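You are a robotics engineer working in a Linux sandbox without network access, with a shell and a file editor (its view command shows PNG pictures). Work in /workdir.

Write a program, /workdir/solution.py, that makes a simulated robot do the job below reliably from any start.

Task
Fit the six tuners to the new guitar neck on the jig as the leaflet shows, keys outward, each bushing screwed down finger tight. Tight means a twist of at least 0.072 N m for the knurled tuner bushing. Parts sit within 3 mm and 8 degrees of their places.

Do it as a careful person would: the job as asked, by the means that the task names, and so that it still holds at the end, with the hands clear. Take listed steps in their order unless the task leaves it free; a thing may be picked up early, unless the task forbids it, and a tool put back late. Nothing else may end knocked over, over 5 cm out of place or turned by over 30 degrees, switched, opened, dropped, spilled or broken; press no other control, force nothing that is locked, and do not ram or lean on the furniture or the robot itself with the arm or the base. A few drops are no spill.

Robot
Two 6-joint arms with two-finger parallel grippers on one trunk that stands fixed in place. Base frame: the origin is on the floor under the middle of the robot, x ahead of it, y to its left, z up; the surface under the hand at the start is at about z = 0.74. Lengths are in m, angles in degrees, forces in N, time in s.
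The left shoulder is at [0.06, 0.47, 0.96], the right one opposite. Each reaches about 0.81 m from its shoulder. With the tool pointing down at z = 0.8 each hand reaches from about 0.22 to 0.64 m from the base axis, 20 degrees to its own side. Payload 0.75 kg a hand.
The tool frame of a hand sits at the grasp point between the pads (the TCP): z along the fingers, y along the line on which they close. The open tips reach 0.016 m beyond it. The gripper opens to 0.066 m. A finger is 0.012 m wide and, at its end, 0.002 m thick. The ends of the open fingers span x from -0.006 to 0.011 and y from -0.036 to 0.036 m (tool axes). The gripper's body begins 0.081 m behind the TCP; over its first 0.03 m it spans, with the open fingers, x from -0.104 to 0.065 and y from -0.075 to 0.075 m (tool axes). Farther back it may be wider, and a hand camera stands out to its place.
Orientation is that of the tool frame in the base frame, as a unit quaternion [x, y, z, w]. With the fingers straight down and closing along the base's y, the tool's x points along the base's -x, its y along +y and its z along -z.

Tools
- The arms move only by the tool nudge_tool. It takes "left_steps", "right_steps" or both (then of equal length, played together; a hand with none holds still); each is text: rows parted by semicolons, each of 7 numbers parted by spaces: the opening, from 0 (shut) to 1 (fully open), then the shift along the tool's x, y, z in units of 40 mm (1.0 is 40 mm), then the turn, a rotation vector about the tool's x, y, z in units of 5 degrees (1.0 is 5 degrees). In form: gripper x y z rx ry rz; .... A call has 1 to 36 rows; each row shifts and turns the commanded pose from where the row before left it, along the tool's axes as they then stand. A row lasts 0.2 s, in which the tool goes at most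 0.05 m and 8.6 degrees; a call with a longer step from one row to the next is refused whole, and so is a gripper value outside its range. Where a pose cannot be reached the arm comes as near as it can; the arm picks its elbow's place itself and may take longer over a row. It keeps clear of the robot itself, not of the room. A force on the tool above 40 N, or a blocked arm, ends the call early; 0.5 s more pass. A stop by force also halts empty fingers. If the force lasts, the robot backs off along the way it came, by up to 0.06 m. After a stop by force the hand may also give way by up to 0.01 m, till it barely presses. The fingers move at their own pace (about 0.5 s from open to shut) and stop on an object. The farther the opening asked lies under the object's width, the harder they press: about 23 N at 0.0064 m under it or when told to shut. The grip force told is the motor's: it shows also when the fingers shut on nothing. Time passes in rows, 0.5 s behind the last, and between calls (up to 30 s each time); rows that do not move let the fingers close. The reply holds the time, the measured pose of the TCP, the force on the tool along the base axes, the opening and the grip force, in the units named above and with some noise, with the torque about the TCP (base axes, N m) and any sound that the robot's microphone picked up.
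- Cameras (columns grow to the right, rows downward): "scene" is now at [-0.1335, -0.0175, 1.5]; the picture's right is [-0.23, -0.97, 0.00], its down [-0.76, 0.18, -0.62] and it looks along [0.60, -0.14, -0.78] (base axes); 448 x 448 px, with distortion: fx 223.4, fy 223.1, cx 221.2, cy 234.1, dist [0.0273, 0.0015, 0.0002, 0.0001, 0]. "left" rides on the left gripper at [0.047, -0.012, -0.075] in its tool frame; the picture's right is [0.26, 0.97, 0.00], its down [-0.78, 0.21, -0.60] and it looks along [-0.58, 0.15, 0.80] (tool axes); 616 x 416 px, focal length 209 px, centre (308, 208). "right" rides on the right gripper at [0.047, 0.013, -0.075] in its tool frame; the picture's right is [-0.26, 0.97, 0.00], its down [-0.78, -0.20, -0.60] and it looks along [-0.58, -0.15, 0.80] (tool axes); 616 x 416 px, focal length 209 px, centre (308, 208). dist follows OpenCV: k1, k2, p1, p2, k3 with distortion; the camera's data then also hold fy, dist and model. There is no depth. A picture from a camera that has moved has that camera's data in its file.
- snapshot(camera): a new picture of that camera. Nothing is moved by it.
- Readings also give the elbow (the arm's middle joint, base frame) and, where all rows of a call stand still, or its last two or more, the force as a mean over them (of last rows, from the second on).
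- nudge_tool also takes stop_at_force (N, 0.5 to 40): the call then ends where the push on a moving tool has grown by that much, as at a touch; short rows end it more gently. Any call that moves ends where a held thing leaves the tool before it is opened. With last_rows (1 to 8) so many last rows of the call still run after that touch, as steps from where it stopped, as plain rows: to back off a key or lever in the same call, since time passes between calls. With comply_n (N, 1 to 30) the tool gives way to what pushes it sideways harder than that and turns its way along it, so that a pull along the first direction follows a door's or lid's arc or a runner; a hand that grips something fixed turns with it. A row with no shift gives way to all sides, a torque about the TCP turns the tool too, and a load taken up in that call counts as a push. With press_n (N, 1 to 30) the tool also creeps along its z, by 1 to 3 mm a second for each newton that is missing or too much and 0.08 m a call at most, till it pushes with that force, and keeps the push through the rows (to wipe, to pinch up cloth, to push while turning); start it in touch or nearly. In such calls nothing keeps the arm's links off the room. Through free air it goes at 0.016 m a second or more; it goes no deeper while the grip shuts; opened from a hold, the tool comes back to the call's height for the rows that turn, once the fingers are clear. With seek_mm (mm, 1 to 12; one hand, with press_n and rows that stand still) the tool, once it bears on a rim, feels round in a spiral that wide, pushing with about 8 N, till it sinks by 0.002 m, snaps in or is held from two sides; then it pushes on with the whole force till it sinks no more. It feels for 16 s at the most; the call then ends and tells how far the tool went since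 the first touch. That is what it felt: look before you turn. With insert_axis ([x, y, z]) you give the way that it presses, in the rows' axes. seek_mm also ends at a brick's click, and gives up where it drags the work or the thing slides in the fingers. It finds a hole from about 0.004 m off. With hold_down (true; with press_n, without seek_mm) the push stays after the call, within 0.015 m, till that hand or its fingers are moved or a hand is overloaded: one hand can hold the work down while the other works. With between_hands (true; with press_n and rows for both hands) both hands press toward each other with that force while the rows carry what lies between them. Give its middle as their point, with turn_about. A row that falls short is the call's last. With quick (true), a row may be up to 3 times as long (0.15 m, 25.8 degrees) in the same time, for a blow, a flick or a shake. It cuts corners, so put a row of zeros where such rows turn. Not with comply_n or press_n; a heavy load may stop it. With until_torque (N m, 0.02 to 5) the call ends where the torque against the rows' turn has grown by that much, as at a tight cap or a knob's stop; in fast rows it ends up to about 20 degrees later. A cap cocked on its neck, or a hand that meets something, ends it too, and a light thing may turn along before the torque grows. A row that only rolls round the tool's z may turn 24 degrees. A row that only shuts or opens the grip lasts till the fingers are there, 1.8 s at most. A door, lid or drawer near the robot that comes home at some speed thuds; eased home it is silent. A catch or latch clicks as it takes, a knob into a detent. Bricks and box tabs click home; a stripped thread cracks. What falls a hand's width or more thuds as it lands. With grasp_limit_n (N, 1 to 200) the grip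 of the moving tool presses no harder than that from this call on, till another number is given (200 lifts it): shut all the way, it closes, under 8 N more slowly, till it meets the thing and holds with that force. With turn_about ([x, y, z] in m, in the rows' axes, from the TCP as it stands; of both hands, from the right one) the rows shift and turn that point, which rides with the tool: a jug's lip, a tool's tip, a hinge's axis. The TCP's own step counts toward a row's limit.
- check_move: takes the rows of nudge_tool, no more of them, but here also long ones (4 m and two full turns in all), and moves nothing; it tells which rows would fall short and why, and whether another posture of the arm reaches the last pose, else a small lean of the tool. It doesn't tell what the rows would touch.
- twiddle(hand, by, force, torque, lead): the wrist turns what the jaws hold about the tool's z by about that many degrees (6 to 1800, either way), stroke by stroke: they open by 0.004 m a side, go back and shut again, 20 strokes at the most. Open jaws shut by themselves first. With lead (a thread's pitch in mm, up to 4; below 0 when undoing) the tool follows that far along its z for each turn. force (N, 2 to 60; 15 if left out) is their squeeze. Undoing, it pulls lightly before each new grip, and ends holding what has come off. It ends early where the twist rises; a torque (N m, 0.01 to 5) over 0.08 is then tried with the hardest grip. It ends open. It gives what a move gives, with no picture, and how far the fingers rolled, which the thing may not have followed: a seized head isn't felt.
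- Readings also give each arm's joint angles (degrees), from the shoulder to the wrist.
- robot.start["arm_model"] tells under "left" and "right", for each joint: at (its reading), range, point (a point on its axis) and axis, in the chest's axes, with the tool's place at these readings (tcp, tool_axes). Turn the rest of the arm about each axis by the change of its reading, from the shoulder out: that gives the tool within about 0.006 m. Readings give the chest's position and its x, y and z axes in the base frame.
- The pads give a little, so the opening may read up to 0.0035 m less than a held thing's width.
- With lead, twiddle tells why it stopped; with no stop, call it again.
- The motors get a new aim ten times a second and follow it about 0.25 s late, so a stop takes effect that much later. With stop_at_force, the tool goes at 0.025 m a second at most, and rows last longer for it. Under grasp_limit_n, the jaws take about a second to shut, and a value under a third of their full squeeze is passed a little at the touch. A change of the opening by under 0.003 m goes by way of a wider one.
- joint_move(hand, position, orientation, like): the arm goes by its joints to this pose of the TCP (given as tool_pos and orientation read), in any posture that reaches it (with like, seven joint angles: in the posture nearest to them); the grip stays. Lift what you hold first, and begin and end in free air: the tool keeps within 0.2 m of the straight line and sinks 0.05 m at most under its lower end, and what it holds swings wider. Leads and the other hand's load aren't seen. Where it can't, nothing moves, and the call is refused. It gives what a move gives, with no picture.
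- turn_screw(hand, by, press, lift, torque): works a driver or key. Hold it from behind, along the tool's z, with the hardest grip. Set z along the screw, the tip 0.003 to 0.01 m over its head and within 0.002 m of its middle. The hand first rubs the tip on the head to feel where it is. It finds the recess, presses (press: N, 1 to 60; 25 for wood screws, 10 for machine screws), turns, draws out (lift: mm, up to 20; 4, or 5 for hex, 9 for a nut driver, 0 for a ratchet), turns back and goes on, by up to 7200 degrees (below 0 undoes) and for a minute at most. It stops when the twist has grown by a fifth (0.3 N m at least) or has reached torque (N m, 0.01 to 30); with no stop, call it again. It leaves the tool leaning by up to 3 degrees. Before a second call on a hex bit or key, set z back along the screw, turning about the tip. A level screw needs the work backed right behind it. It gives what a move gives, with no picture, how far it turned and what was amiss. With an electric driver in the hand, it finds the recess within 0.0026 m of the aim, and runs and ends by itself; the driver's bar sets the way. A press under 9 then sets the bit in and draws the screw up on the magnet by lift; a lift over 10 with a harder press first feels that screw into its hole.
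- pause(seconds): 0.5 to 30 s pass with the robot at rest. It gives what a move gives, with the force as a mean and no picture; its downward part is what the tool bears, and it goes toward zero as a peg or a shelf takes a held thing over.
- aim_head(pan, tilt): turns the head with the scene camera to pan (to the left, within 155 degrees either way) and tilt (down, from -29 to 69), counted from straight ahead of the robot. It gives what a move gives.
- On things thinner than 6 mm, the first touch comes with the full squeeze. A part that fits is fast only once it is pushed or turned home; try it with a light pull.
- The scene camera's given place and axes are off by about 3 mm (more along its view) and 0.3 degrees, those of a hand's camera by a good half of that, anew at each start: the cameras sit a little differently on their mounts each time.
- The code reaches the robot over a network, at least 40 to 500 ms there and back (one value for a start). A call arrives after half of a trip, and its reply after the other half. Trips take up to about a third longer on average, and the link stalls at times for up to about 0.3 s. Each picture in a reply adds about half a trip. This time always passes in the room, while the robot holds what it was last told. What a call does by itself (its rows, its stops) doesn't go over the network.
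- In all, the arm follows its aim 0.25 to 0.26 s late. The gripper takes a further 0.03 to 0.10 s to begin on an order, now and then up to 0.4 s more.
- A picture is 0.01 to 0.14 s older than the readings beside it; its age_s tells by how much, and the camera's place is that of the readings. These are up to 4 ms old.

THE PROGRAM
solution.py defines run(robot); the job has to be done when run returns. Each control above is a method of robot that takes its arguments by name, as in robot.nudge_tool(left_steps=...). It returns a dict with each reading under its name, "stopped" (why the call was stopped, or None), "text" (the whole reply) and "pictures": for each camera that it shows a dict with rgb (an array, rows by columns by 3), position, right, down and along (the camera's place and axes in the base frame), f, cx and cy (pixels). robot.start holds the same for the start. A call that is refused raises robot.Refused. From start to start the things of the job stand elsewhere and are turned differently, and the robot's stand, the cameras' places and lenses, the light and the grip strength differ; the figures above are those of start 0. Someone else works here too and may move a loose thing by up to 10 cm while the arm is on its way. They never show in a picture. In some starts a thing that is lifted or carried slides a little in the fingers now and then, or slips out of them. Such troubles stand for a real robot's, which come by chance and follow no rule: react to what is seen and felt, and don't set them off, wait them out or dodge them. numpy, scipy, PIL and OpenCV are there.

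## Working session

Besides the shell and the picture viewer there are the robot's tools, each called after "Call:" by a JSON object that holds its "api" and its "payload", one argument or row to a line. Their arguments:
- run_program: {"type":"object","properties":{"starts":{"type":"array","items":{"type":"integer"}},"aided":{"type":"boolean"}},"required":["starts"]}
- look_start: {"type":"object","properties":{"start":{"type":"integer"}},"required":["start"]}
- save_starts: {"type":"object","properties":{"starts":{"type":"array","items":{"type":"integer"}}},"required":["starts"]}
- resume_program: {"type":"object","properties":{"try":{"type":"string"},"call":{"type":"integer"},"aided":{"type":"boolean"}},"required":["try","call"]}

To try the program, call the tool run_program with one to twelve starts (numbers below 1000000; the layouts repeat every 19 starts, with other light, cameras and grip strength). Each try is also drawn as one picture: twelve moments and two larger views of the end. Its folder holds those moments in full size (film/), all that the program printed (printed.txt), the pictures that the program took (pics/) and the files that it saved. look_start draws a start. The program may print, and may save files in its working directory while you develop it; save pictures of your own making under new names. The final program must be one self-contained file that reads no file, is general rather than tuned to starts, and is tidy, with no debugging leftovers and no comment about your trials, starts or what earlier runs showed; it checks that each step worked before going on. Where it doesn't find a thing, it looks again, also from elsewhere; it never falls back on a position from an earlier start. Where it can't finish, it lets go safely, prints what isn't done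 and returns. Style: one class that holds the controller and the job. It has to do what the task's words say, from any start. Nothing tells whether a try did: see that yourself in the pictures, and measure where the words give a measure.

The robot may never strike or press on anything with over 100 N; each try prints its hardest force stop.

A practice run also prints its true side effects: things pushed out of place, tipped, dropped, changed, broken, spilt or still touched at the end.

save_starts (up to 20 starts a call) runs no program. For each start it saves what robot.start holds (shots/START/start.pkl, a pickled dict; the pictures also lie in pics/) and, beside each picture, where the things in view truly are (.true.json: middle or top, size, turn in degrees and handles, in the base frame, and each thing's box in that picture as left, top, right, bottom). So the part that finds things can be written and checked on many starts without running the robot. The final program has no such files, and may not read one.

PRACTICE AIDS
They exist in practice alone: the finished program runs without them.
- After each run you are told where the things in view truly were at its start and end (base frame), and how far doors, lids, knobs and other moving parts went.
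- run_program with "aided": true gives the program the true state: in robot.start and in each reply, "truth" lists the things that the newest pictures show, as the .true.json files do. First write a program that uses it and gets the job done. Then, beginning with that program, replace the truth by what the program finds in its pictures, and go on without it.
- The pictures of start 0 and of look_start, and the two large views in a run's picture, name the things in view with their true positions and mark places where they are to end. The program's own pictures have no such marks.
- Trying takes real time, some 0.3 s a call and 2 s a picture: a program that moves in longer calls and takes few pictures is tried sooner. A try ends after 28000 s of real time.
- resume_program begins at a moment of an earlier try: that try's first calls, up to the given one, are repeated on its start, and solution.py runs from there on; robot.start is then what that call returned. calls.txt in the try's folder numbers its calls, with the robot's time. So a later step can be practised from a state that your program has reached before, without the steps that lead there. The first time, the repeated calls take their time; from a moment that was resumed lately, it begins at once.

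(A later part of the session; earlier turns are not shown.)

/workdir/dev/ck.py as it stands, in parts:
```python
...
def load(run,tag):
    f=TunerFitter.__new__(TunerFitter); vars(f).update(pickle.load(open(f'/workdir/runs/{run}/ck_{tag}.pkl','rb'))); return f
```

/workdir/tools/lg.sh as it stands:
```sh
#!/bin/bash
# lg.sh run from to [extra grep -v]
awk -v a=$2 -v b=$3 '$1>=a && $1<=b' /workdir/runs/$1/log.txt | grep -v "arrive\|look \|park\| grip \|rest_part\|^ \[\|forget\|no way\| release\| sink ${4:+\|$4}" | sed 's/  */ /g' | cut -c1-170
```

```bash
cd /workdir; sed -n 1,329p src/b_shapes.py
```

```text
# ---------------------------------------------------------------- shapes

TABLETOP, WOOD, FELT, BLUE, BLACK, ROSEWOOD, PEARL, HOLE, CORK, STEEL, CREAM, BRASS, FINGER = range(13)

# Colours against the grey table: log of red to green, of blue to green, and of brightness.
COLOURS = {TABLETOP: (0, 0, 0), WOOD: (0.2, -0.38, 0.3), FELT: (-0.51, -0.26, -0.32),
           BLUE: (-0.3, 0.45, -0.4), BLACK: (0.13, -0.15, -1.35), ROSEWOOD: (0.22, -0.12, -0.46),
           PEARL: (0.03, -0.08, 0.7), HOLE: (0.2, -0.15, -1.6), CORK: (0.28, -0.45, 0.1)}

# The blend of red, green and blue that falls at the outer edge of a material; where it is
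# zero, any change of colour counts.
CONTRAST = np.zeros((13, 3))
CONTRAST[[WOOD, FELT, BLUE]] = (1.4, 0, -1.4), (-1, 0.3, 0), (-1, -0.3, 0.5)
CONTRAST[[BLACK, HOLE, FINGER]] = -0.4
CONTRAST[PEARL] = 0.4


def ring(radius, corners=16):
    angles = np.arange(corners) * 2 * np.pi / corners
    return radius * np.c_[np.cos(angles), np.sin(angles)]


def oblong(x0, x1, y0, y1):
    (x0, x1), (y0, y1) = sorted((x0, x1)), sorted((y0, y1))
    return np.array([(x0, y0), (x1, y0), (x1, y1), (x0, y1)], float)


def rounded(length, width, radius):
    centres = oblong(-1, 1, -1, 1)[[2, 3, 0, 1]] * [length / 2 - radius, width / 2 - radius]
    arc = ring(radius, 12)
    return np.vstack([centre + arc[np.arange(3 * k, 3 * k + 4) % 12] for k, centre in enumerate(centres)])


def block(outline, low, high, stuff, spacing=2, top=None, pose=np.eye(4), edges="top side foot"):
    """A convex block over an outline (in mm), with points along the edges that can be tracked."""
    count = len(outline)
    lower = np.c_[outline, np.full(count, low)] * MM
    upper = np.c_[outline if top is None else top, np.full(count, high)] * MM
    sides = unit(np.cross(np.roll(lower, -1, 0) - lower, upper - lower))
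    samples = [np.zeros((0, 12))]
    for k in range(count):
        after = (k + 1) % count
        for kind, start, end, other in (("top", upper[k], upper[after], UP),
                                        ("foot", lower[k], lower[after], -UP),
                                        ("side", lower[k], upper[k], sides[k - 1])):
            if kind in edges:
                number = max(1, round(distance(start, end) / (spacing * MM)))
                points = start + ((np.arange(number) + 0.5) / number)[:, None] * (end - start)
                samples.append(np.c_[points, np.tile(np.r_[unit(end - start), sides[k], other], (number, 1))])
    samples = np.vstack(samples).reshape(-1, 4, 3) @ pose[:3, :3].T
    samples[:, 0] += pose[:3, 3]
    normals = np.vstack([sides, UP, -UP]) @ pose[:3, :3].T
    offsets = np.r_[(sides * lower).sum(1), high * MM, -low * MM] + normals @ pose[:3, 3]
    return Record(samples=samples, normals=normals, offsets=offsets, stuff=stuff,
                  corners=carry(pose, np.vstack([lower, upper])), flat=high - low < 0.2)


def patch(outline, height, stuff, spacing=2):
    """A mark that lies flat on a surface."""
    return block(outline, height - 0.05, height + 0.05, stuff, spacing, edges="top")


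def shape(*blocks):
    samples = np.vstack([b.samples for b in blocks])
    solid = [b for b in blocks if not b.flat]
    return Record(blocks=solid, patches=[b for b in blocks if b.flat],
                  points=samples[:, 0], tangents=samples[:, 1], faces=samples[:, 2:],
                  stuff=np.concatenate([np.full(len(b.samples), b.stuff) for b in blocks]),
                  flat=np.concatenate([np.full(len(b.samples), b.flat) for b in blocks]),
                  normals=np.vstack([b.normals for b in solid]),
                  offsets=np.concatenate([b.offsets for b in solid]),
                  firsts=np.cumsum([0] + [len(b.offsets) for b in solid[:-1]]),
                  corners=np.vstack([b.corners for b in solid]), outlines={})


def cast(body, eye, points):
    """Where the rays from an eye through points first meet a shape (1 is at the point), and on what."""
    rates = (points - eye) @ body.normals.T
    ways = (body.offsets - body.normals @ eye) / np.where(rates == 0, 1e-12, rates)
    enter = np.maximum.reduceat(np.where(rates < 0, ways, -np.inf), body.firsts, axis=1)
    leave = np.minimum.reduceat(np.where(rates < 0, np.inf, ways), body.firsts, axis=1)
    enter = np.where((enter < leave) & (enter > 0), enter, np.inf)
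    first = enter.min(1)
    stuff = np.array([b.stuff for b in body.blocks])[enter.argmin(1)]
    return first, np.where(np.isfinite(first), stuff, TABLETOP)


def outline(body, eye):
    """The edge points of a shape that show from an eye (all in the shape's frame)."""
    sight = eye - body.points
    facing = (body.faces * sight[:, None]).sum(2) > 0
    rim = facing[:, 0] != facing[:, 1]
    sharp = (body.faces[:, 0] * body.faces[:, 1]).sum(1) < 0.6
    index = np.flatnonzero(np.where(body.flat, facing[:, 1], rim | (facing.all(1) & sharp)))
    first = cast(body, eye, body.points[index])[0]
    index = index[(1 - first) * np.linalg.norm(sight[index], axis=1) < 0.3 * MM]
    points, stuff, flat = body.points[index], body.stuff[index], body.flat[index]
    outward = unit(np.cross(body.tangents[index], sight[index]))
    away = np.where(flat[:, None], body.faces[index, 0], body.faces[index].sum(1))
    outward *= np.sign((outward * away).sum(1))[:, None]
    border = flat | (cast(body, eye, points + 0.4 * MM * outward)[1] != stuff)
    edges = Record(points=points, tangents=body.tangents[index], outward=outward, stuff=stuff, border=border)
    return some(edges, border | (stuff != FINGER))


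def some(edges, chosen):
    return Record(**{name: values[chosen] for name, values in vars(edges).items()})


# The jig's frame lies on the table under its middle, with y toward the pockets.
JIG_TOP, POCKET_WALL = 21, 3.4
POCKETS = [(side * 24, 257 - 42 * row) for side in (1, -1) for row in range(3)]


def jig_shape():
    blocks = [block(oblong(-49.3, 49.3, -314.3, 314.3), 0, JIG_TOP, WOOD, 6, edges="top")]
    for x, y in POCKETS:
        out = np.sign(x)
        walls = [oblong(-13.5, 13.5, end * 11.5, end * 14.5) for end in (-1, 1)]
        walls += [oblong(out * 10.5, out * 13.5, end * 5.6, end * 11.5) for end in (-1, 1)]
        walls += [oblong(-out * 10.5, -out * 13.5, -11.5, 11.5)]
        blocks += [block(wall + (x, y), JIG_TOP, JIG_TOP + POCKET_WALL, BLUE, 3, edges="top foot") for wall in walls]
    blocks += [block(oblong(side * 28.5, side * 40.5, -306, -266), JIG_TOP, 37, CORK, edges="") for side in (-1, 1)]
    return shape(*blocks, block(oblong(-28.5, 28.5, -306, -266), JIG_TOP, 27, CORK, edges=""))


BOARD_TOP = 12
PEGS = lattice((-105, -64), (-52, 0, 52))


def board_shape():
    return shape(block(oblong(-135, 135, -90, 90), 0, BOARD_TOP, WOOD, edges=""),
                 patch(oblong(-129.7, 129.7, -84.7, 84.7), BOARD_TOP, FELT, 4),
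                 *[block(ring(3, 8) + peg, BOARD_TOP, BOARD_TOP + 6, WOOD, edges="") for peg in PEGS])


# The neck's frame lies between the two holes nearest its tip, level with its back.
NECK_REST, HEAD_TOP, FRETBOARD_TOP = 27, 18.8, 25


def neck_shape():
    half = np.array([(21.4, -126.8), (36.9, -103.8), (41, 33.4), (30, 41.7)])
    frets = -132 - 630 * (1 - 2 ** (-np.arange(22) / 12))
    blocks = [block(np.vstack([half, (0, 47.6), half[::-1] * (-1, 1)]), 4, HEAD_TOP, BLACK, 4, edges="top"),
              block([(27.7, -588), (21.4, -132), (-21.4, -132), (-27.7, -588)], 0, FRETBOARD_TOP, ROSEWOOD, 6, edges="top"),
              block(oblong(-21.4, 21.4, -132, -126.8), 4, 26.5, PEARL, 4, edges="top"),
              patch(np.array([(5.6, 27), (0, 37), (-5.6, 27), (0, 17)]), HEAD_TOP, PEARL)]
    blocks += [patch(ring(5.1, 10) + (x, y - POCKETS[0][1]), HEAD_TOP, HOLE, 4) for x, y in POCKETS]
    blocks += [patch(oblong(-18, 18, y - 0.9, y + 0.9), FRETBOARD_TOP, PEARL, 12) for y in frets[1:]]
    blocks += [patch(ring(3.3, 8) + (0, frets[k - 1:k + 1].mean()), FRETBOARD_TOP, PEARL, 4) for k in (3, 5, 7, 9, 15, 17, 19)]
    return shape(*blocks)


# A tuner stands on the middle of its housing, with x toward the key and z up the post.
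HOUSING_TOP, POST_TOP = 11, 40.6


def tuner_shape():
    along_key = frame([[0, 0, 1], [1, 0, 0], [0, 1, 0]], [0, 0, 6 * MM])
    return shape(block(rounded(19.6, 21.7, 3.5), 0.6, HOUSING_TOP, STEEL, 2.5),
                 block(ring(4.1, 12), HOUSING_TOP, 17, STEEL, 3, edges="side"),
                 block(ring(2.5, 12), 17, POST_TOP, STEEL, 2.5, edges="top side"),
                 block(ring(1.3, 8), 10, 23, STEEL, 3, pose=along_key, edges="side"),
                 block(rounded(13.8, 18.7, 5.4) + (30, 0), 4.8, 7.6, CREAM, 2.5, edges="top foot"))


# A bushing stands on the end of its sleeve, with z toward its knurled head.
SLEEVE_TOP, BUSHING_TOP = 8.2, 15


def bushing_shape():
    return shape(block(ring(4.1), 0, SLEEVE_TOP, BRASS, edges="foot side"),
                 block(ring(8, 24), SLEEVE_TOP, SLEEVE_TOP + 1, BRASS, edges="foot"),
                 block(ring(7.4, 24), SLEEVE_TOP + 1, BUSHING_TOP, BRASS, edges="top side"),
                 patch(ring(3, 12), BUSHING_TOP, HOLE),
                 block(ring(3.1, 12), -0.05, 0.05, HOLE, edges="top", pose=frame(about(0, np.pi))))


def finger_shape(opening):
    """Both fingers in the tool's frame, at an opening in metres."""
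    blocks = []
    for side in (-1, 1):
        def section(x0, x1, inner, outer):
            return oblong(x0, x1, side * (opening / MM / 2 + inner), side * (opening / MM / 2 + outer))
        middle, shoulder = section(-18.3, 17.7, 4.8, 22.1), section(-25, 26, 4.8, 27)
        blocks += [block(middle, -30, 16.25, FINGER, 1.5, section(-1.4, 8.5, 0.07, 1.5), edges="top side"),
                   block(shoulder, -46, -30, FINGER, top=middle, edges=""),
                   block(shoulder, -66, -46, FINGER, edges=""),
                   block(section(-20, 20, 4.8, 28), -81, -66, FINGER, edges="")]
    return shape(*blocks)


def gripper_shape(hand):
    """A hand behind its fingers, in the tool's frame."""
    side = -12.5 if hand == "left" else 12.5
    return shape(block(oblong(-25, 26, -75, 75), -105, -81, FINGER, 8),
                 block(oblong(33, 66, side - 16, side + 16), -97, -61, FINGER, 6),
                 block(oblong(-104, 35, -36, 36), -145, -99, FINGER, 8),
                 block(oblong(-40, 40, -40, 40), -230, -145, FINGER, 12))


def skin(body, spacing):
    """Points all over the blocks of a shape."""
    points = []
    for item in body.blocks:
        corners = item.corners.reshape(2, 2, 2, 3)
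        corners = np.stack([corners[:, 0], corners[:, 1, ::-1]], 1)
        counts = [2 + int(np.linalg.norm(np.diff(corners, axis=k), axis=-1).max() / spacing) for k in range(3)]
        shares = lattice(*[np.linspace(0, 1, count) for count in counts])
        shares = shares[((shares == 0) | (shares == 1)).any(1)]
        points.append(np.einsum("ni,nj,nk,ijkp->np", *np.stack([1 - shares.T, shares.T], -1), corners))
    return np.vstack(points)


GRIPPERS = {hand: gripper_shape(hand) for hand in HANDS}


def arm_blocks(hand, tool, joints):
    """Blocks that enclose an arm, and the pose in which they are given."""
    points = carry(inverse(tool), forward(hand, joints)[1][1:4])
    cube = lattice(*[(-0.04, 0.04)] * 3)
    return GRIPPERS[hand].blocks + finger_shape(FULL_OPENING).blocks + [Record(corners=np.vstack([a + cube, b + cube])) for a, b in zip(points, points[1:])], tool


SHAPES = dict(jig=jig_shape(), board=board_shape(), neck=neck_shape(), tuner=tuner_shape(), bushing=bushing_shape())
SHAPES["head"] = shape(*SHAPES["bushing"].blocks[1:])
SHAPES["post"] = shape(block(ring(2.5, 12), POST_TOP - 8, POST_TOP, STEEL))
SHAPES["stand"] = shape(*[block(oblong(-44, 44, *ends), -NECK_REST, top, WOOD, edges="")
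                          for ends, top in (((-565, -20), -14), ((-565, -480), 5), ((-120, -20), 5))])
SHAPES["leaflet"] = shape(*[block(oblong(126 + 10 * k, 400, -200, 400), 0, 30 + 35 * k, PEARL, edges="") for k in range(7)])
LANDMARKS = ("jig", "board", "neck")


MIDDLE = dict(tuner=np.array([13, 0, 8]) * MM, bushing=np.array([0, 0, 9]) * MM)

# Where the fingers pinch each kind of part, and how thick it is there.
PINCH_POINT = dict(tuner=np.array([0, 0, 28 * MM]), bushing=np.array([0, 0, 11.8 * MM]))
PINCH_WIDTH = dict(tuner=4.8 * MM, bushing=14.2 * MM, neck=44.5 * MM)
GRIP_MARGIN = 14 * MM

# Points on the pads that can take a part, as far aside of and behind the fingertip, with their costs.
PAD_POINTS = dict(tuner=[(0, 7.5, 0), (2.4, 2.8, 0.6), (-2.4, 2.8, 0.6)],
                  bushing=[(0, 3.6, 0), (2.4, 2.8, 0.3), (-2.4, 2.8, 0.3), (3.8, 1.5, 1.2), (-3.8, 1.5, 1.2)])
NECK_BALANCE, NECK_ENDS = np.array([0, -290, 15]) * MM, np.array([(0, 0, 0), (0, -560, 0)]) * MM

# How high each kind of part sits over the jig's plate, and how far the bushing's thread takes it down.
SEAT_HEIGHT = dict(tuner=0, bushing=18)
RIM_HEIGHT = dict(tuner=POCKET_WALL * MM, bushing=(POST_TOP - SEAT_HEIGHT["bushing"]) * MM)
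RELEASE_HEIGHT = dict(tuner=0, bushing=7 * MM)
SEAT_SLACK = dict(tuner=2 * MM, bushing=12 * MM)
SEAT_PLAY = dict(tuner=(1, (0.6, 0.6, 1.5), (3, 3, 3)), post=(0, (0.8, 0.8, 0.3), (0, 0, 0)), head=(2, (0.4, 0.4, 3), (0.5, 0.5, 0)))
STOP_ROOM = dict(tuner=36 * MM, bushing=22 * MM)
UNSEEN = dict(tuner=12, bushing=2)
AIM = dict(tuner=0.4 * MM, bushing=0.6 * MM)
THREAD_LENGTH, THREAD_TURN, SPARE_TURN = 3 * MM, 1110 * DEG, 190 * DEG

SEARCH_GRID = lattice(np.arange(-0.272, 0.16, 0.0015), np.arange(-0.33, 0.75, 0.0015), [0]).reshape(288, -1, 3)
MAP_CORNER, MAP_SIZE = np.array([0, -0.85]), (1000, 1700)


def cells(points):
    """The cells of the terrain's map that lie under points."""
    indices = np.clip(((points[..., :2] - MAP_CORNER) / MM).astype(np.int32), 0, np.int32(MAP_SIZE) - 1)
    return indices[..., 0], indices[..., 1]


def clearance(kind, poses, heights):
    """How far a part is over a map of heights, for one pose or many."""
    corners = carry(poses, SHAPES[kind].corners)
    return (corners[..., 2] - heights[cells(corners)]).min(-1)


def misplacement(kind, pose, heights):
    """What it takes off a pose's fit that the part would float or sink into things."""
    return max(abs(clearance(kind, pose, heights)) - 3 * MM, 0) / 0.1


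def askew(pose):
    """How far a part's axis is from the vertical, be it upright or upside down."""
    return np.minimum(tilt(pose), np.pi - tilt(pose))


def levelled(kind, pose, heights):
    """A nearly level pose of a part, set flat on the surface that lies nearest to its foot."""
    pose = swung(pose, np.cross(pose[:3, 2], UP * np.sign(pose[2, 2])), carry(pose, SHAPES[kind].corners.mean(0)))
    corners = carry(pose, SHAPES[kind].corners)
    drops = heights[cells(corners)] - corners[:, 2].min()
    return shifted(pose, drops[abs(drops).argmin()] * UP)


@cache
def hand_points(hand, opening):
    """Points on a hand that must stay clear of things, and by how much."""
    fingers = skin(finger_shape(opening), 5 * MM)
    fingers = fingers[(fingers[:, 2] > -25 * MM) | (abs(fingers[:, 0]) > 17 * MM)]
    points = np.vstack([fingers[(fingers[:, 2] > -25 * MM) | (np.arange(len(fingers)) % 3 == 0)], GRIPPERS[hand].points])
    return points, np.clip((FINGERTIP[2] - points[:, 2]) / 15, 0, 4 * MM)


def pinch(kind, heading, lean, aside, depth):
    """Tool poses in a part's frame that lay a point of the pads on its pinch point."""
    pad_point = FINGERTIP + np.stack([aside, 0 * aside, -depth], -1) * MM
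    return frame(leaning(heading, lean), PINCH_POINT[kind]) @ frame(origin=-pad_point)


def grasp_set(kind):
    """Tool poses in a part's frame, as grasps by their turns about the part's axis, and their costs."""
    leans = np.array([10, 20, 28, 35, 41, 46, 51, 56, 66, 78, 90, 102, 114, 124, 129, 134, 140, 160])
    lean, index, heading = lattice(np.r_[0, leans, -leans] * DEG, np.arange(len(PAD_POINTS[kind])), np.arange(24) * 15 * DEG).T
    aside, depth, costs = np.array(PAD_POINTS[kind])[index.astype(int)].T
    poses = pinch(kind, heading, lean, aside, depth)
    if kind == "bushing":
        return Record(poses=poses.reshape(-1, 24, 4, 4), costs=costs[::24])
    tips = hand_points("left", PINCH_WIDTH[kind] + GRIP_MARGIN)[0], hand_points("left", PINCH_WIDTH[kind])[0]
    tips = np.vstack([points[points[:, 2] > -25 * MM] for points in tips])
    tuner = shape(*[SHAPES[kind].blocks[k] for k in (0, 1, 4)])
    free = [np.maximum.reduceat(carry(pose, tips) @ tuner.normals.T - tuner.offsets, tuner.firsts, axis=1).min() > 0.7 * MM
            for pose in poses]
    return Record(poses=poses[free, None], costs=costs[free])


def grounded(kind, poses):
    """Poses of a part, moved so that its lowest point and its middle lie over the origin."""
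    corners = carry(poses, SHAPES[kind].corners)
    return shifted(poses, -np.concatenate([corners.mean(-2)[..., :2], corners.min(-2)[..., 2:]], -1))


GRASPS = {kind: grasp_set(kind) for kind in PINCH_POINT}
```

```bash
cd /workdir; ls runs | tail -15; bash tools/lg.sh 022_start66 195 460 | cut -c1-200 | head -120
```

```text
019_start54
020_start42
021_start39
022_start57
022_start61
022_start63
022_start64
022_start65
022_start66
022_start67
022_start69
022_start70
022_start72
022_start73
022_start74
 195 490 1046 watch_neck 1.5 -> None [-4.2 -5.2 43.7 -4.1 -5.2 51.3] hold (-0.7 -0.9 1.2 | 29.3 0.1 -0.3) [0.59, -0.142, 0.83] yaw -90.0 tilt 1 z [0.809, 0.85]
 195 490 1046 align_neck 39 0.0015
 207 502 1065 watch_neck 1 -> None [-2. -0.7 37.5 0.7 -0.7 36.1] hold (-0.8 -0.8 1.5 | 28.7 0.1 -0.0) [0.594, -0.138, 0.819] yaw -90.0 tilt 0 z [0.804, 0.834]
 219 514 1080 watch_neck 1 -> None [-2.7 0.2 37. 1.2 0.3 43. ] hold (-0.6 -0.7 1.7 | 28.6 0.3 -0.2) [0.594, -0.137, 0.822] yaw -90.0 tilt 1 z [0.802, 0.841]
 223 518 1086 watch_neck 1 -> None [-1.6 -0.3 37.8 1.5 -0.3 42.2] hold (-0.8 -0.4 1.4 | 28.6 0.2 -0.3) [0.595, -0.137, 0.821] yaw -90.0 tilt 1 z [0.803, 0.839]
 227 521 1092 watch_neck 1 -> None [-0.7 -0.2 35.1 1.4 -0.1 40.3] hold (-1.2 -0.0 2.3 | 28.7 0.2 -0.1) [0.595, -0.137, 0.819] yaw -90.0 tilt 1 z [0.801, 0.837]
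 227 521 1092 sink_neck 22
 230 524 1097 watch_neck 1 -> None [-1.2 -0.1 21.1 1.1 -0.1 25.5] hold (-1.0 -1.0 1.1 | 28.7 0.2 -0.2) [0.595, -0.137, 0.805] yaw -90.0 tilt 1 z [0.787, 0.823]
 230 524 1097 align_neck 14 0.001
 234 528 1103 watch_neck 1 -> None [-1.9 -1.2 9.8 1.3 -1.1 15.3] hold (-0.5 -0.5 2.4 | 28.7 -0.1 -0.1) [0.595, -0.138, 0.794] yaw -90.0 tilt 1 z [0.775, 0.813]
 244 538 1120 watch_neck 1 -> None [-2.2 0. 10.5 3.1 0.1 17. ] hold (-0.8 -0.5 1.0 | 28.8 -0.1 -0.2) [0.595, -0.137, 0.795] yaw -89.0 tilt 1 z [0.775, 0.814]
 248 542 1127 watch_neck 1 -> None [-2.1 -0.2 10. 1.5 -0.2 15.2] hold (-0.8 -0.7 1.2 | 28.8 -0.0 -0.1) [0.595, -0.137, 0.794] yaw -90.0 tilt 1 z [0.775, 0.814]
 250 545 1130 ! joint_move stopped (right hand): the force on the tool passed its limit at 40 N (the readings are from after the stop); the commanded pose is now the meas
 254 547 1137 watch_neck 1 -> None [-1.3 0.9 10.9 1.2 0.9 16.1] hold (-0.7 -1.1 1.2 | 28.7 0.1 -0.2) [0.595, -0.136, 0.795] yaw -90.0 tilt 1 z [0.776, 0.815]
 254 547 1137 sink_neck -3
 257 550 1143 watch_neck 1 -> None [0.5 1.3 4.3 3.2 1.3 6.8] hold (-0.9 -1.1 1.2 | 28.7 0.1 -0.2) [0.597, -0.136, 0.787] yaw -90.0 tilt 2 z [0.769, 0.806]
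 257 550 1143 sink_neck -3
 260 552 1149 watch_neck 1 -> None [0.7 1.1 4.1 2.6 1.1 5.9] hold (-0.7 -0.7 1.4 | 29.2 0.1 -0.1) [0.597, -0.136, 0.787] yaw -90.0 tilt 2 z [0.769, 0.805]
 260 552 1149 align_neck 14 0.001
 263 558 1155 ! joint_move stopped (right hand): the force on the tool passed its limit at 40 N (the readings are from after the stop); the commanded pose is now the meas
 267 563 1161 ! joint_move stopped (right hand): the force on the tool passed its limit at 40 N (the readings are from after the stop); the commanded pose is now the meas
 272 567 1169 watch_neck 1 -> None [-2.3 -0.5 8.2 0.9 -0.5 10.7] hold (-0.8 -1.1 1.1 | 28.9 0.0 -0.2) [0.595, -0.138, 0.791] yaw -89.0 tilt 1 z [0.774, 0.809]
 278 575 1179 ! joint_move stopped (right hand): the force on the tool passed its limit at 40 N (the readings are from after the stop); the commanded pose is now the meas
 284 580 1187 watch_neck 1 -> None [-2.1 -0.8 10. 0.9 -0.7 11.1] hold (-0.7 -0.5 1.5 | 28.4 -0.0 -0.2) [0.595, -0.138, 0.792] yaw -90.0 tilt 1 z [0.775, 0.809]
 290 586 1196 watch_neck 1 -> None [-1.5 -0.1 10.9 1.7 -0. 14.8] hold (-0.1 -0.5 2.7 | 28.5 -0.2 0.0) [0.595, -0.137, 0.795] yaw -90.0 tilt 1 z [0.776, 0.814]
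 296 592 1206 watch_neck 1 -> None [-2.1 -0.4 11.7 2.8 -0.3 15.6] hold (-0.2 -0.4 2.4 | 28.5 -0.2 0.0) [0.595, -0.137, 0.795] yaw -89.0 tilt 1 z [0.776, 0.815]
 296 592 1206 sink_neck -3
 299 594 1211 watch_neck 1 -> None [-0.3 0.6 5.2 4.9 0.6 7.3] hold (-0.2 -0.4 3.4 | 28.6 -0.1 -0.0) [0.597, -0.137, 0.788] yaw -89.0 tilt 2 z [0.769, 0.806]
 299 594 1211 sink_neck -3
 302 596 1217 watch_neck 1 -> None [0.1 1. 0.6 4.6 1.1 6.6] hold (-0.9 -0.8 1.2 | 29.2 -0.1 -0.2) [0.598, -0.136, 0.786] yaw -89.0 tilt 2 z [0.764, 0.807]
 302 596 1217 align_neck 14 0.001
 303 599 1220 ! joint_move stopped (right hand): the force on the tool passed its limit at 40 N (the readings are from after the stop); the commanded pose is now the meas
 305 602 1223 ! joint_move stopped (right hand): the force on the tool passed its limit at 40 N (the readings are from after the stop); the commanded pose is now the meas
 307 604 1227 ! joint_move stopped (right hand): the force on the tool passed its limit at 40 N (the readings are from after the stop); the commanded pose is now the meas
 310 608 1232 ! joint_move stopped (right hand): the force on the tool passed its limit at 40 N (the readings are from after the stop); the commanded pose is now the meas
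 312 610 1235 ! joint_move stopped (right hand): the force on the tool passed its limit at 40 N (the readings are from after the stop); the commanded pose is now the meas
 314 610 1239 watch_neck 1 -> None [-0.7 -0.6 2.7 -5.9 -0.6 8.9] hold (-0.7 -1.1 1.5 | 28.9 0.1 -0.1) [0.592, -0.138, 0.787] yaw -90.0 tilt 1 z [0.768, 0.807]
 315 613 1241 ! joint_move stopped (right hand): the force on the tool passed its limit at 40 N (the readings are from after the stop); the commanded pose is now the meas
 319 618 1248 ! joint_move stopped (right hand): the force on the tool passed its limit at 40 N (the readings are from after the stop); the commanded pose is now the meas
 324 621 1255 watch_neck 1 -> None [-1.8 -0.3 12.5 3.1 -0.3 14.3] hold (-0.9 -0.6 1.0 | 28.5 0.2 -0.1) [0.596, -0.138, 0.795] yaw -89.0 tilt 1 z [0.777, 0.813]
 332 629 1267 watch_neck 1 -> None [-2.1 -0.4 13.5 2.6 -0.3 16.2] hold (-0.7 -0.9 1.4 | 28.6 0.2 -0.2) [0.595, -0.138, 0.797] yaw -89.0 tilt 1 z [0.778, 0.815]
 338 635 1277 watch_neck 1 -> None [-2. -0.2 13.7 2.9 -0.1 17. ] hold (-0.6 -0.8 1.6 | 28.6 0.2 -0.2) [0.595, -0.138, 0.797] yaw -89.0 tilt 1 z [0.779, 0.816]
 338 635 1277 sink_neck -3
 341 637 1283 watch_neck 1 -> None [-0.5 1.1 3.5 4.4 1.1 6.8] hold (-0.7 -1.0 1.3 | 28.8 0.2 -0.1) [0.597, -0.137, 0.787] yaw -89.0 tilt 2 z [0.767, 0.806]
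 341 637 1283 sink_neck -3
 344 640 1289 watch_neck 1 -> None [0.2 1.2 0.5 4.8 1.2 6.9] hold (-0.8 -0.6 0.8 | 29.4 0.0 -0.1) [0.598, -0.137, 0.786] yaw -89.0 tilt 2 z [0.764, 0.807]
 344 640 1289 align_neck 14 0.001
 345 643 1291 ! joint_move stopped (right hand): the force on the tool passed its limit at 40 N (the readings are from after the stop); the commanded pose is now the meas
 347 646 1294 ! joint_move stopped (right hand): the force on the tool passed its limit at 40 N (the readings are from after the stop); the commanded pose is now the meas
 349 648 1298 ! joint_move stopped (right hand): the force on the tool passed its limit at 40 N (the readings are from after the stop); the commanded pose is now the meas
 351 650 1301 ! joint_move stopped (right hand): the force on the tool passed its limit at 40 N (the readings are from after the stop); the commanded pose is now the meas
 353 652 1305 ! joint_move stopped (right hand): the force on the tool passed its limit at 40 N (the readings are from after the stop); the commanded pose is now the meas
 356 654 1309 watch_neck 1 -> None [-0.7 -0.1 1.4 -5.2 -0.1 6.3] hold (-0.5 -0.9 0.9 | 29.2 -0.0 -0.0) [0.593, -0.138, 0.786] yaw -90.0 tilt 1 z [0.767, 0.805]
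 360 659 1315 ! joint_move stopped (right hand): the force on the tool passed its limit at 40 N (the readings are from after the stop); the commanded pose is now the meas
 363 663 1322 ! joint_move stopped (right hand): the force on the tool passed its limit at 40 N (the readings are from after the stop); the commanded pose is now the meas
 368 667 1330 watch_neck 1 -> None [-1.7 -1.4 8.1 -0.4 -1.4 5.9] hold (-0.8 -1.0 1.8 | 28.3 0.1 0.0) [0.594, -0.14, 0.789] yaw -90.0 tilt 1 z [0.774, 0.804]
 371 672 1335 ! joint_move stopped (right hand): the force on the tool passed its limit at 40 N (the readings are from after the stop); the commanded pose is now the meas
 376 675 1343 watch_neck 1 -> None [-1.9 -0.8 9.7 1.6 -0.8 15.4] hold (-0.8 -0.9 1.4 | 28.4 0.3 -0.1) [0.595, -0.139, 0.794] yaw -90.0 tilt 1 z [0.774, 0.814]
 380 679 1352 watch_neck 1 -> None [-1.9 -0.2 13.6 1.4 -0.2 16.5] hold (-0.8 -1.0 1.2 | 28.3 0.4 -0.0) [0.595, -0.138, 0.797] yaw -90.0 tilt 1 z [0.779, 0.815]
 380 679 1352 sink_neck -3
 383 682 1358 watch_neck 1 -> None [0.2 1.1 6.1 4.4 1.1 6.9] hold (-0.8 -1.1 1.3 | 28.4 0.3 -0.1) [0.597, -0.137, 0.788] yaw -89.0 tilt 2 z [0.771, 0.806]
 383 682 1358 sink_neck -3
 386 684 1365 watch_neck 1 -> None [-0. 1.6 0.6 5.9 1.7 6.9] hold (-0.7 -1.1 0.8 | 29.4 0.2 -0.0) [0.598, -0.137, 0.786] yaw -89.0 tilt 2 z [0.764, 0.807]
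 386 684 1365 align_neck 14 0.001
 387 687 1369 ! joint_move stopped (right hand): the force on the tool passed its limit at 40 N (the readings are from after the stop); the commanded pose is now the meas
 389 690 1373 ! joint_move stopped (right hand): the force on the tool passed its limit at 40 N (the readings are from after the stop); the commanded pose is now the meas
 391 692 1377 ! joint_move stopped (right hand): the force on the tool passed its limit at 40 N (the readings are from after the stop); the commanded pose is now the meas
 393 695 1381 ! joint_move stopped (right hand): the force on the tool passed its limit at 40 N (the readings are from after the stop); the commanded pose is now the meas
 395 697 1385 ! joint_move stopped (right hand): the force on the tool passed its limit at 40 N (the readings are from after the stop); the commanded pose is now the meas
 398 698 1391 watch_neck 1 -> None [-0.7 0.1 1.7 -6. 0.1 7.5] hold (-0.8 -1.2 0.9 | 29.3 0.2 0.0) [0.592, -0.138, 0.787] yaw -90.0 tilt 1 z [0.767, 0.806]
 399 701 1394 ! joint_move stopped (right hand): the force on the tool passed its limit at 40 N (the readings are from after the stop); the commanded pose is now the meas
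 401 703 1398 ! joint_move stopped (right hand): the force on the tool passed its limit at 40 N (the readings are from after the stop); the commanded pose is now the meas
 403 706 1402 ! joint_move stopped (right hand): the force on the tool passed its limit at 40 N (the readings are from after the stop); the commanded pose is now the meas
 406 709 1407 ! joint_move stopped (right hand): the force on the tool passed its limit at 40 N (the readings are from after the stop); the commanded pose is now the meas
 408 711 1411 ! joint_move stopped (right hand): the force on the tool passed its limit at 40 N (the readings are from after the stop); the commanded pose is now the meas
 410 711 1414 watch_neck 1 -> None [-0.6 -1.2 5.2 -5.9 -1.2 9.9] hold (-0.6 -1.0 0.8 | 28.6 0.1 0.1) [0.592, -0.139, 0.789] yaw -90.0 tilt 1 z [0.771, 0.807]
 415 719 1423 ! joint_move stopped (right hand): the force on the tool passed its limit at 40 N (the readings are from after the stop); the commanded pose is now the meas
 422 724 1435 watch_neck 1 -> None [-0.2 -1.7 13. 2.6 -1.6 12.9] hold (-0.8 -0.9 0.7 | 28.1 0.3 0.1) [0.596, -0.14, 0.795] yaw -90.0 tilt 1 z [0.778, 0.812]
 428 733 1444 ! joint_move stopped (right hand): the force on the tool passed its limit at 40 N (the readings are from after the stop); the commanded pose is now the meas
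 434 737 1453 watch_neck 1 -> None [ 0.2 0.3 15.2 2.4 0.3 17.5] hold (-0.2 -0.7 2.1 | 28.2 0.2 0.1) [0.596, -0.138, 0.798] yaw -90.0 tilt 2 z [0.78, 0.816]
 434 737 1453 sink_neck -3
 437 740 1458 watch_neck 1 -> None [0.8 1. 0.7 1.7 1. 4.7] hold (-0.7 -1.0 0.7 | 28.6 0.2 0.1) [0.596, -0.137, 0.784] yaw -90.0 tilt 2 z [0.765, 0.804]
 437 740 1458 sink_neck -3
 440 743 1465 watch_neck 1 -> None [1. 1.3 0.5 1.4 1.3 4.8] hold (-0.5 -1.3 0.8 | 28.9 0.2 0.1) [0.596, -0.137, 0.784] yaw -90.0 tilt 2 z [0.765, 0.804]
 440 743 1465 MISHAP lay_neck the neck does not go down
 440 743 1465 COMPLAIN the neck does not go down
 440 743 1465 CHECKPOINT 440 call 440
 440 743 1465 return_neck
 440 743 1465 carry_neck [451 100 767]/180
 441 747 1468 ! nudge_tool stopped in row 4 (right hand): the force on the tool passed its limit at 40 N (the readings are from after the stop); the commanded pose is now
 443 747 1472 watch_neck 1.5 -> None [ -0.7 -0.4 4.6 -10.1 -0.3 7.6] hold (-0.8 -1.2 1.0 | 27.7 0.3 0.1) [0.59, -0.139, 0.788] yaw -91.0 tilt 2 z [0.769, 0.806]
 444 750 1474 ! nudge_tool stopped in row 3 (right hand): the force on the tool passed its limit at 40 N (the readings are from after the stop); the commanded pose is now
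 446 750 1478 watch_neck 1.5 -> None [ -1.1 -1.2 6.4 -24.7 -0.8 7.4] hold (-0.5 -0.7 1.0 | 26.5 0.4 0.2) [0.584, -0.139, 0.789] yaw -92.0 tilt 3 z [0.77, 0.807]
 447 753 1481 ! nudge_tool stopped in row 3 (right hand): the force on the tool passed its limit at 40 N (the readings are from after the stop); the commanded pose is now
 449 753 1484 watch_neck 1.5 -> None [ -0.3 -0.9 7.7 -37.8 0.2 9. ] hold (-0.6 -0.8 0.7 | 25.6 0.4 0.2) [0.578, -0.138, 0.789] yaw -94.0 tilt 4 z [0.771, 0.808]
 452 757 1492 watch_neck 1.5 -> None [-129.9 -30.7 54.5 -143.1 -30.7 47.4] hold (-0.8 -0.7 0.1 | 24.4 2.1 1.3) [0.453, -0.17, 0.832] yaw -91.0 tilt 1 z [0.814, 0.85]
```

```bash
cd /workdir/dev; cat util.py | head -60; cat ck.py; cat > /tmp/f.py <<'E'
import pickle,sys,numpy as np
np.set_printoptions(precision=1,suppress=True,linewidth=200)
D=pickle.load(open('/workdir/runs/%s/views.pkl'%sys.argv[1],'rb'))
for c,n,k,r in D['replies']:
    if int(sys.argv[2])<=c<=int(sys.argv[3]):
        h='left' if 'left_steps' in k or k.get('hand')=='left' else 'right'
        print(c,n[:5],h[0],np.array(r[h+'_tool_pos'])*1000,'F',np.array(r[h+'_force']),'J',np.array(r[h+'_joint angles'])[[0,1,3,4,5,6]],'w%.1f'%(r[h+'_width']*1000),(r['stopped'] or '')[:30])
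E
cp /tmp/f.py forces.py; python forces.py 022_start66 170 270
```

```text
from sol import *
import sol,pickle,json,time
np.set_printoptions(precision=3,suppress=True,linewidth=200)
KIND={'machine head tuner':'tuner','knurled tuner bushing':'bushing','tuner jig':'jig','tuner board':'board','new guitar neck':'neck'}
def truth0(k):
    out={}
    for f in ('scene','left','right'):
        for t in json.load(open(f'/workdir/shots/{k}/pics/000_{f}.true.json'))['things']: out[(t['name'],tuple(t['centre']))]=t
    return list(out.values())
def tpose(t):
    k=KIND[t['name']]; R=about(2,(t['yaw']+90)*DEG); c=np.array(t['centre'],float)
    if k in('jig','board'):
        if R[1,1]<0: R=R@about(2,np.pi)
        return frame(R,[c[0],c[1],TABLE])
    if k=='neck':
        if R[1,1]<0: R=R@about(2,np.pi)
        return frame(R,c+R@[0,.2703,0]+[0,0,t['foot_top_z'][0]-c[2]])
    if k=='tuner': return frame(R,c-R@[.0135,0,0]+[0,0,t['foot_top_z'][0]-c[2]])
    return frame(R,[c[0],c[1],t['foot_top_z'][0]])
def fmt(s): return '(%s mm | %s deg)'%(' '.join('%.1f'%(x/MM) for x in s[:3]),' '.join('%.2f'%(x/DEG) for x in s[3:]))
def draw(view,items,scale=2,crop=None):
    im=cv2.resize(view.image.clip(0,255).astype(np.uint8),None,fx=scale,fy=scale,interpolation=cv2.INTER_CUBIC)
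    for body,pose,col in items:
        e=outline(body,carry(inverse(pose),view.pose[:3,3])); px=project(view,carry(pose,e.points)); ok=shows(view,px) if col!=(0,255,255) else shows(view,px,0*view.hidden)
        for u in (px[ok]+.5)*scale-.5: cv2.circle(im,(int(u[0]*8),int(u[1]*8)),6,col,-1,shift=3)
    if crop is not None:
        c,h=crop; x,y=((np.array(c)+.5)*scale).astype(int); h=int(h*scale)
        im=cv2.copyMakeBorder(im,2*h,2*h,2*h,2*h,cv2.BORDER_CONSTANT); x=np.clip(x,-h,im.shape[1]-3*h); y=np.clip(y,-h,im.shape[0]-3*h); im=im[y+h:y+3*h,x+h:x+3*h]
    return im
def grid(ims,cols,out='/tmp/m.png'):
    h=max(i.shape[0] for i in ims);w=max(i.shape[1] for i in ims)
    W=np.zeros((h*((len(ims)+cols-1)//cols),w*cols,3),np.uint8)
    for k,i in enumerate(ims): W[k//cols*h:k//cols*h+i.shape[0],k%cols*w:k%cols*w+i.shape[1]]=i
    cv2.imwrite(out,W[...,::-1])
class Fake:
    def __init__(s,start): s.start=start; s.now=start
    def snapshot(s,camera): return s.now
import glob
class Run:
    def __init__(s,run):
        s.D=pickle.load(open(f'/workdir/runs/{run}/views.pkl','rb')); s.views={v['number']:v for v in s.D['views']}; s.replies=s.D['replies']
        s.files=sorted((f for f in glob.glob(f'/workdir/runs/{run}/pics/*.png') if not f.split('/')[-1].startswith('000')),key=lambda f:int(f.split('/')[-1].split('_')[0]))
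        s.files=s.files[len(s.files)-len(s.views):] if len(s.files)>len(s.views) else s.files
    def view(s,n,grow=4):
        d=s.views[n]; im=cv2.imread(s.files[n-1])[...,::-1].astype(np.float32)
        v=Record(image=im,hidden=np.zeros(im.shape[:2],np.uint8),**d)
        if v.camera in HANDS: v.fingers=finger_shape(v.width); paint(v.hidden,v,v.fingers.blocks,v.tool,1,grow=grow)
        return v
    def show(s,n,scale=2,crop=None,plain=False):
        v=s.view(n); items=[]
        if not plain and hasattr(v,'marks'):
            items=[(SHAPES[k],p,(255,0,255)) for k,p in v.marks.items()]+[(SHAPES[k],p,(0,255,0) if i in v.held else (255,0,0)) for i,(k,p,seat) in enumerate(v.parts)]
        im=draw(v,items,scale,crop); cv2.putText(im,str(n),(4,16),0,.6,(255,255,0),2); return im
from util import *
def load(run,tag):
    f=TunerFitter.__new__(TunerFitter); vars(f).update(pickle.load(open(f'/workdir/runs/{run}/ck_{tag}.pkl','rb'))); return f
171 nudge l [588.9 149.  924. ] F [ 0.4 -0.9 -6.8] J [ 23.4  43.3  55.5  28.7  62.5 -61.2] w65.7 
173 nudge r [ 448.4 -190.3  830.6] F [-3.7 -1.6  4.6] J [ 25.1  29.   99.8  38.2  45.6 -95. ] w65.5 
175 joint r [ 453.7 -186.8  817.3] F [-10.   -3.6   4.2] J [ 25.1  31.   99.7  40.9  42.9 -98.9] w65.5 
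176 joint r [ 453.5 -191.2  798. ] F [3.6 0.7 4.7] J [ 24.8  33.3 100.   41.9  41.5 -99.9] w65.5 
177 joint r [ 452.4 -190.8  803.2] F [-1.3 -0.8 -7.9] J [ 24.8  32.6 100.   41.6  42.3 -99.5] w65.5 
178 joint r [ 451.8 -191.6  796.1] F [0.5 0.4 3.9] J [ 24.7  33.5 100.   41.8  41.9 -99.9] w65.5 
179 joint r [ 452.  -192.5  782.8] F [1.5 0.6 4.1] J [  24.6   35.3  100.    43.1   40.7 -101.6] w65.5 
180 nudge r [ 452.5 -192.2  782.8] F [-4.3 -1.3  4.9] J [  24.5   35.3  100.    43.5   40.6 -102. ] w44.6 
181 nudge r [ 450.7 -195.3  813.8] F [ -0.3   0.8 -13.5] J [ 24.4  31.2  99.7  39.1  44.5 -96.7] w44.6 
184 nudge r [ 448.  -197.7  832.8] F [ -0.4   0.  -14.2] J [ 24.4  28.6  99.6  36.6  47.  -93.8] w44.6 
187 nudge r [ 446.9 -200.   833.5] F [ 15.5   8.  -11.7] J [ 24.3  28.2 100.3  36.9  46.8 -94.7] w44.6 
190 nudge r [ 446.2 -201.4  833.5] F [ 14.5   6.5 -13. ] J [ 24.1  28.  100.6  36.9  46.8 -95.1] w44.6 
193 nudge r [ 590.2 -162.8  831.9] F [-24.3  -9.9  -3.3] J [ 21.9  56.   47.4  27.9  68.6 -79.5] w44.6 
196 joint r [ 592.4 -158.3  834.3] F [-14.5  -5.7  -4.1] J [ 22.3  56.2  46.5  27.8  68.3 -79.9] w44.6 
197 joint r [ 592.  -160.1  815.6] F [0.7 0.8 0.8] J [ 22.1  58.1  46.4  28.   67.5 -80.4] w44.6 
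198 joint r [ 590.2 -157.3  817.4] F [  6.3   2.7 -15.3] J [ 22.5  58.1  46.1  27.6  68.  -79.6] w44.6 
199 joint r [ 593.5 -158.9  818.8] F [ 8.2  3.4 -1.6] J [ 22.2  58.   46.1  28.2  67.4 -80.4] w44.6 
200 joint r [ 591.1 -157.4  819.4] F [  7.2   3.5 -15.9] J [ 22.4  58.   45.8  27.9  68.2 -79.5] w44.6 
201 joint r [ 593.3 -158.   818. ] F [12.8  5.6 -2.6] J [ 22.3  58.   46.3  27.9  67.1 -80.1] w44.6 
202 joint r [ 591.3 -157.4  820.4] F [ 14.9   5.  -16.6] J [ 22.4  58.   45.8  27.7  68.2 -79.2] w44.6 
203 joint r [ 592.7 -159.1  816.2] F [15.9  6.9 -5. ] J [ 22.2  57.9  46.8  28.2  66.8 -80.7] w44.6 
204 joint r [ 590.2 -157.2  818.6] F [ 13.1   4.7 -17. ] J [ 22.4  57.9  46.2  27.9  68.  -79.9] w44.6 
205 joint r [ 593.8 -158.2  821.1] F [ 7.   1.9 -3. ] J [ 22.2  57.8  46.   28.2  67.6 -80.4] w44.6 
208 joint r [ 592.2 -155.8  827.9] F [  3.9   1.6 -13.6] J [ 22.6  57.6  44.9  27.2  69.  -79.3] w44.6 
209 joint r [ 595.5 -156.9  829.1] F [6.9 2.3 0. ] J [ 22.5  57.4  45.2  27.2  68.1 -79.8] w44.6 
210 joint r [ 593.3 -156.5  829. ] F [  1.5   0.6 -12.2] J [ 22.5  57.4  45.1  27.3  68.6 -79.3] w44.6 
211 joint r [ 594.9 -157.3  825.4] F [ 8.8  2.3 -1.2] J [ 22.4  57.4  46.   27.4  67.4 -80. ] w44.6 
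212 joint r [ 593.1 -156.   829.7] F [  3.9   2.  -12.3] J [ 22.6  57.4  44.9  27.   68.8 -79.3] w44.6 
213 joint r [ 595.2 -157.   827.9] F [ 4.5  1.8 -0.4] J [ 22.4  57.5  45.1  27.3  68.1 -79.8] w44.6 
214 joint r [ 592.6 -155.9  827. ] F [  0.3  -0.2 -14. ] J [ 22.7  57.6  45.   26.8  68.7 -79. ] w44.6 
215 joint r [ 595.4 -158.2  826.2] F [4.4 1.2 0.6] J [ 22.3  57.6  45.3  27.3  68.  -79.8] w44.6 
216 joint r [ 592.  -155.1  826.3] F [ -0.8   0.  -12. ] J [ 22.8  57.7  45.1  26.8  68.6 -78.8] w44.6 
217 joint r [ 594.4 -156.9  824.3] F [3.6 1.2 1.3] J [ 22.5  57.8  45.3  27.2  68.1 -79.7] w44.6 
220 joint r [ 592.8 -155.7  823.3] F [  7.    1.9 -13. ] J [ 22.7  57.9  45.3  27.2  68.1 -79.3] w44.6 
221 joint r [ 594.9 -157.3  824. ] F [4.  1.2 0.8] J [ 22.4  57.8  45.4  27.4  67.8 -79.8] w44.6 
224 joint r [ 592.3 -155.7  822.8] F [ 16.4   6.9 -11.7] J [ 22.7  57.8  45.4  27.2  68.1 -79.4] w44.6 
225 joint r [ 595.  -156.7  822.5] F [ 0.3 -0.9  0.4] J [ 22.5  57.8  45.7  27.4  67.3 -80. ] w44.6 
228 joint r [ 595.2 -157.7  807.3] F [ 0.9 -0.2 -0.1] J [ 22.4  59.3  45.8  27.8  66.3 -80.8] w44.6 
231 joint r [ 595.2 -156.6  806.9] F [-8.2 -2.9 -9.5] J [ 22.4  59.3  45.7  27.9  66.1 -80.8] w44.6 
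232 joint r [ 595.4 -158.3  797.7] F [-2.7 -1.   0.2] J [ 22.3  60.   46.1  27.9  65.2 -81.6] w44.6 
235 joint r [ 593.2 -157.2  795.8] F [  6.6   3.2 -15.2] J [ 22.6  60.2  46.   27.6  65.5 -80.7] w44.6 
236 joint r [ 594.8 -157.3  796.5] F [ 5.3  2.5 -1.6] J [ 22.5  60.1  46.1  27.7  65.  -81.4] w44.6 
237 joint r [ 593.4 -157.1  796.8] F [  6.3   2.4 -15.7] J [ 22.6  60.2  45.9  27.5  65.6 -80.6] w44.6 
238 joint r [ 595.1 -157.9  795.4] F [10.3  5.4 -2.6] J [ 22.4  60.1  46.4  27.8  64.7 -81.7] w44.6 
239 joint r [ 592.8 -157.4  796.1] F [  8.6   2.5 -16.6] J [ 22.6  60.1  46.2  27.5  65.6 -80.5] w44.6 
240 joint r [ 594.  -158.3  793.6] F [14.   5.4 -3.8] J [ 22.4  60.   47.   28.1  64.4 -81.8] w44.6 
241 joint r [ 593.9 -157.2  798.4] F [  9.5   3.8 -16.3] J [ 22.5  60.1  45.8  27.6  65.8 -80.8] w44.6 
242 joint r [ 595.7 -157.1  797.8] F [ 7.1  2.3 -3.2] J [ 22.5  60.   46.1  27.8  64.9 -81.7] w44.6 
245 joint r [ 593.5 -156.6  798.5] F [ 20.5   7.7 -15.7] J [ 22.6  60.   45.9  27.6  65.7 -80.7] w44.6 
246 joint r [ 595.2 -157.5  796.7] F [-1.6 -0.7 -4. ] J [ 22.4  59.9  46.5  28.   64.8 -81.8] w44.6 
249 joint r [ 593.9 -157.   800.1] F [  9.4   3.5 -15.9] J [ 22.5  60.   45.7  27.6  65.9 -80.7] w44.6 
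250 joint r [ 595.2 -156.8  799.4] F [-2.7 -1.2 -2.5] J [ 22.5  59.9  46.   27.7  65.3 -81.3] w44.6 stopped (right hand): the forc
251 joint r [ 594.1 -157.   800.2] F [  7.    3.1 -15.8] J [ 22.5  59.9  45.7  27.6  65.9 -80.9] w44.6 
252 joint r [ 595.4 -156.9  797.7] F [ 9.6  3.2 -2.3] J [ 22.5  59.9  46.5  27.9  64.7 -81.6] w44.6 
255 joint r [ 597.1 -156.6  789.6] F [2.3 1.3 2.4] J [ 22.5  60.6  46.7  28.2  63.2 -82.5] w44.6 
258 joint r [ 597.4 -156.6  789.1] F [-22.7 -11.8  12.5] J [ 22.3  60.7  46.8  28.9  63.1 -83. ] w44.6 
261 joint r [ 593.5 -158.4  792.8] F [ 17.    6.4 -19.9] J [ 22.3  60.8  45.6  28.2  65.9 -80.9] w44.6 
262 joint r [ 594.4 -158.9  790.8] F [20.5  8.6 -6.7] J [ 22.2  60.7  46.3  28.5  64.8 -81.7] w44.6 
263 joint r [ 593.8 -158.6  792.4] F [ 7.7  3.  -1.4] J [ 22.2  60.6  46.1  28.4  65.4 -81.2] w44.6 stopped (right hand): the forc
264 joint r [ 594.6 -158.7  792.4] F [22.1  8.2 -7.7] J [ 22.1  60.6  46.1  28.6  65.1 -82. ] w44.6 
265 joint r [ 593.7 -158.3  793.9] F [ 30.8  11.8 -21.8] J [ 22.2  60.6  45.8  28.4  65.8 -81.3] w44.6 
266 joint r [ 594.3 -158.1  792.4] F [11.9  5.  -7.3] J [ 22.2  60.6  46.2  28.5  65.1 -81.8] w44.6 
267 joint r [ 593.7 -158.7  793.9] F [ 8.3  3.1 -1.4] J [ 22.2  60.5  45.9  28.3  65.7 -81.3] w44.6 stopped (right hand): the forc
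268 joint r [ 594.6 -158.2  792.9] F [22.7  9.5 -7.6] J [ 22.2  60.5  46.2  28.5  65.  -82. ] w44.6 
269 joint r [ 594.  -158.4  794.6] F [ 30.7  12.5 -21.3] J [ 22.2  60.5  45.8  28.3  65.7 -81.3] w44.6 
270 joint r [ 595.1 -158.4  793.2] F [10.5  4.6 -7.6] J [ 22.2  60.5  46.2  28.5  65.  -82. ] w44.6 
```

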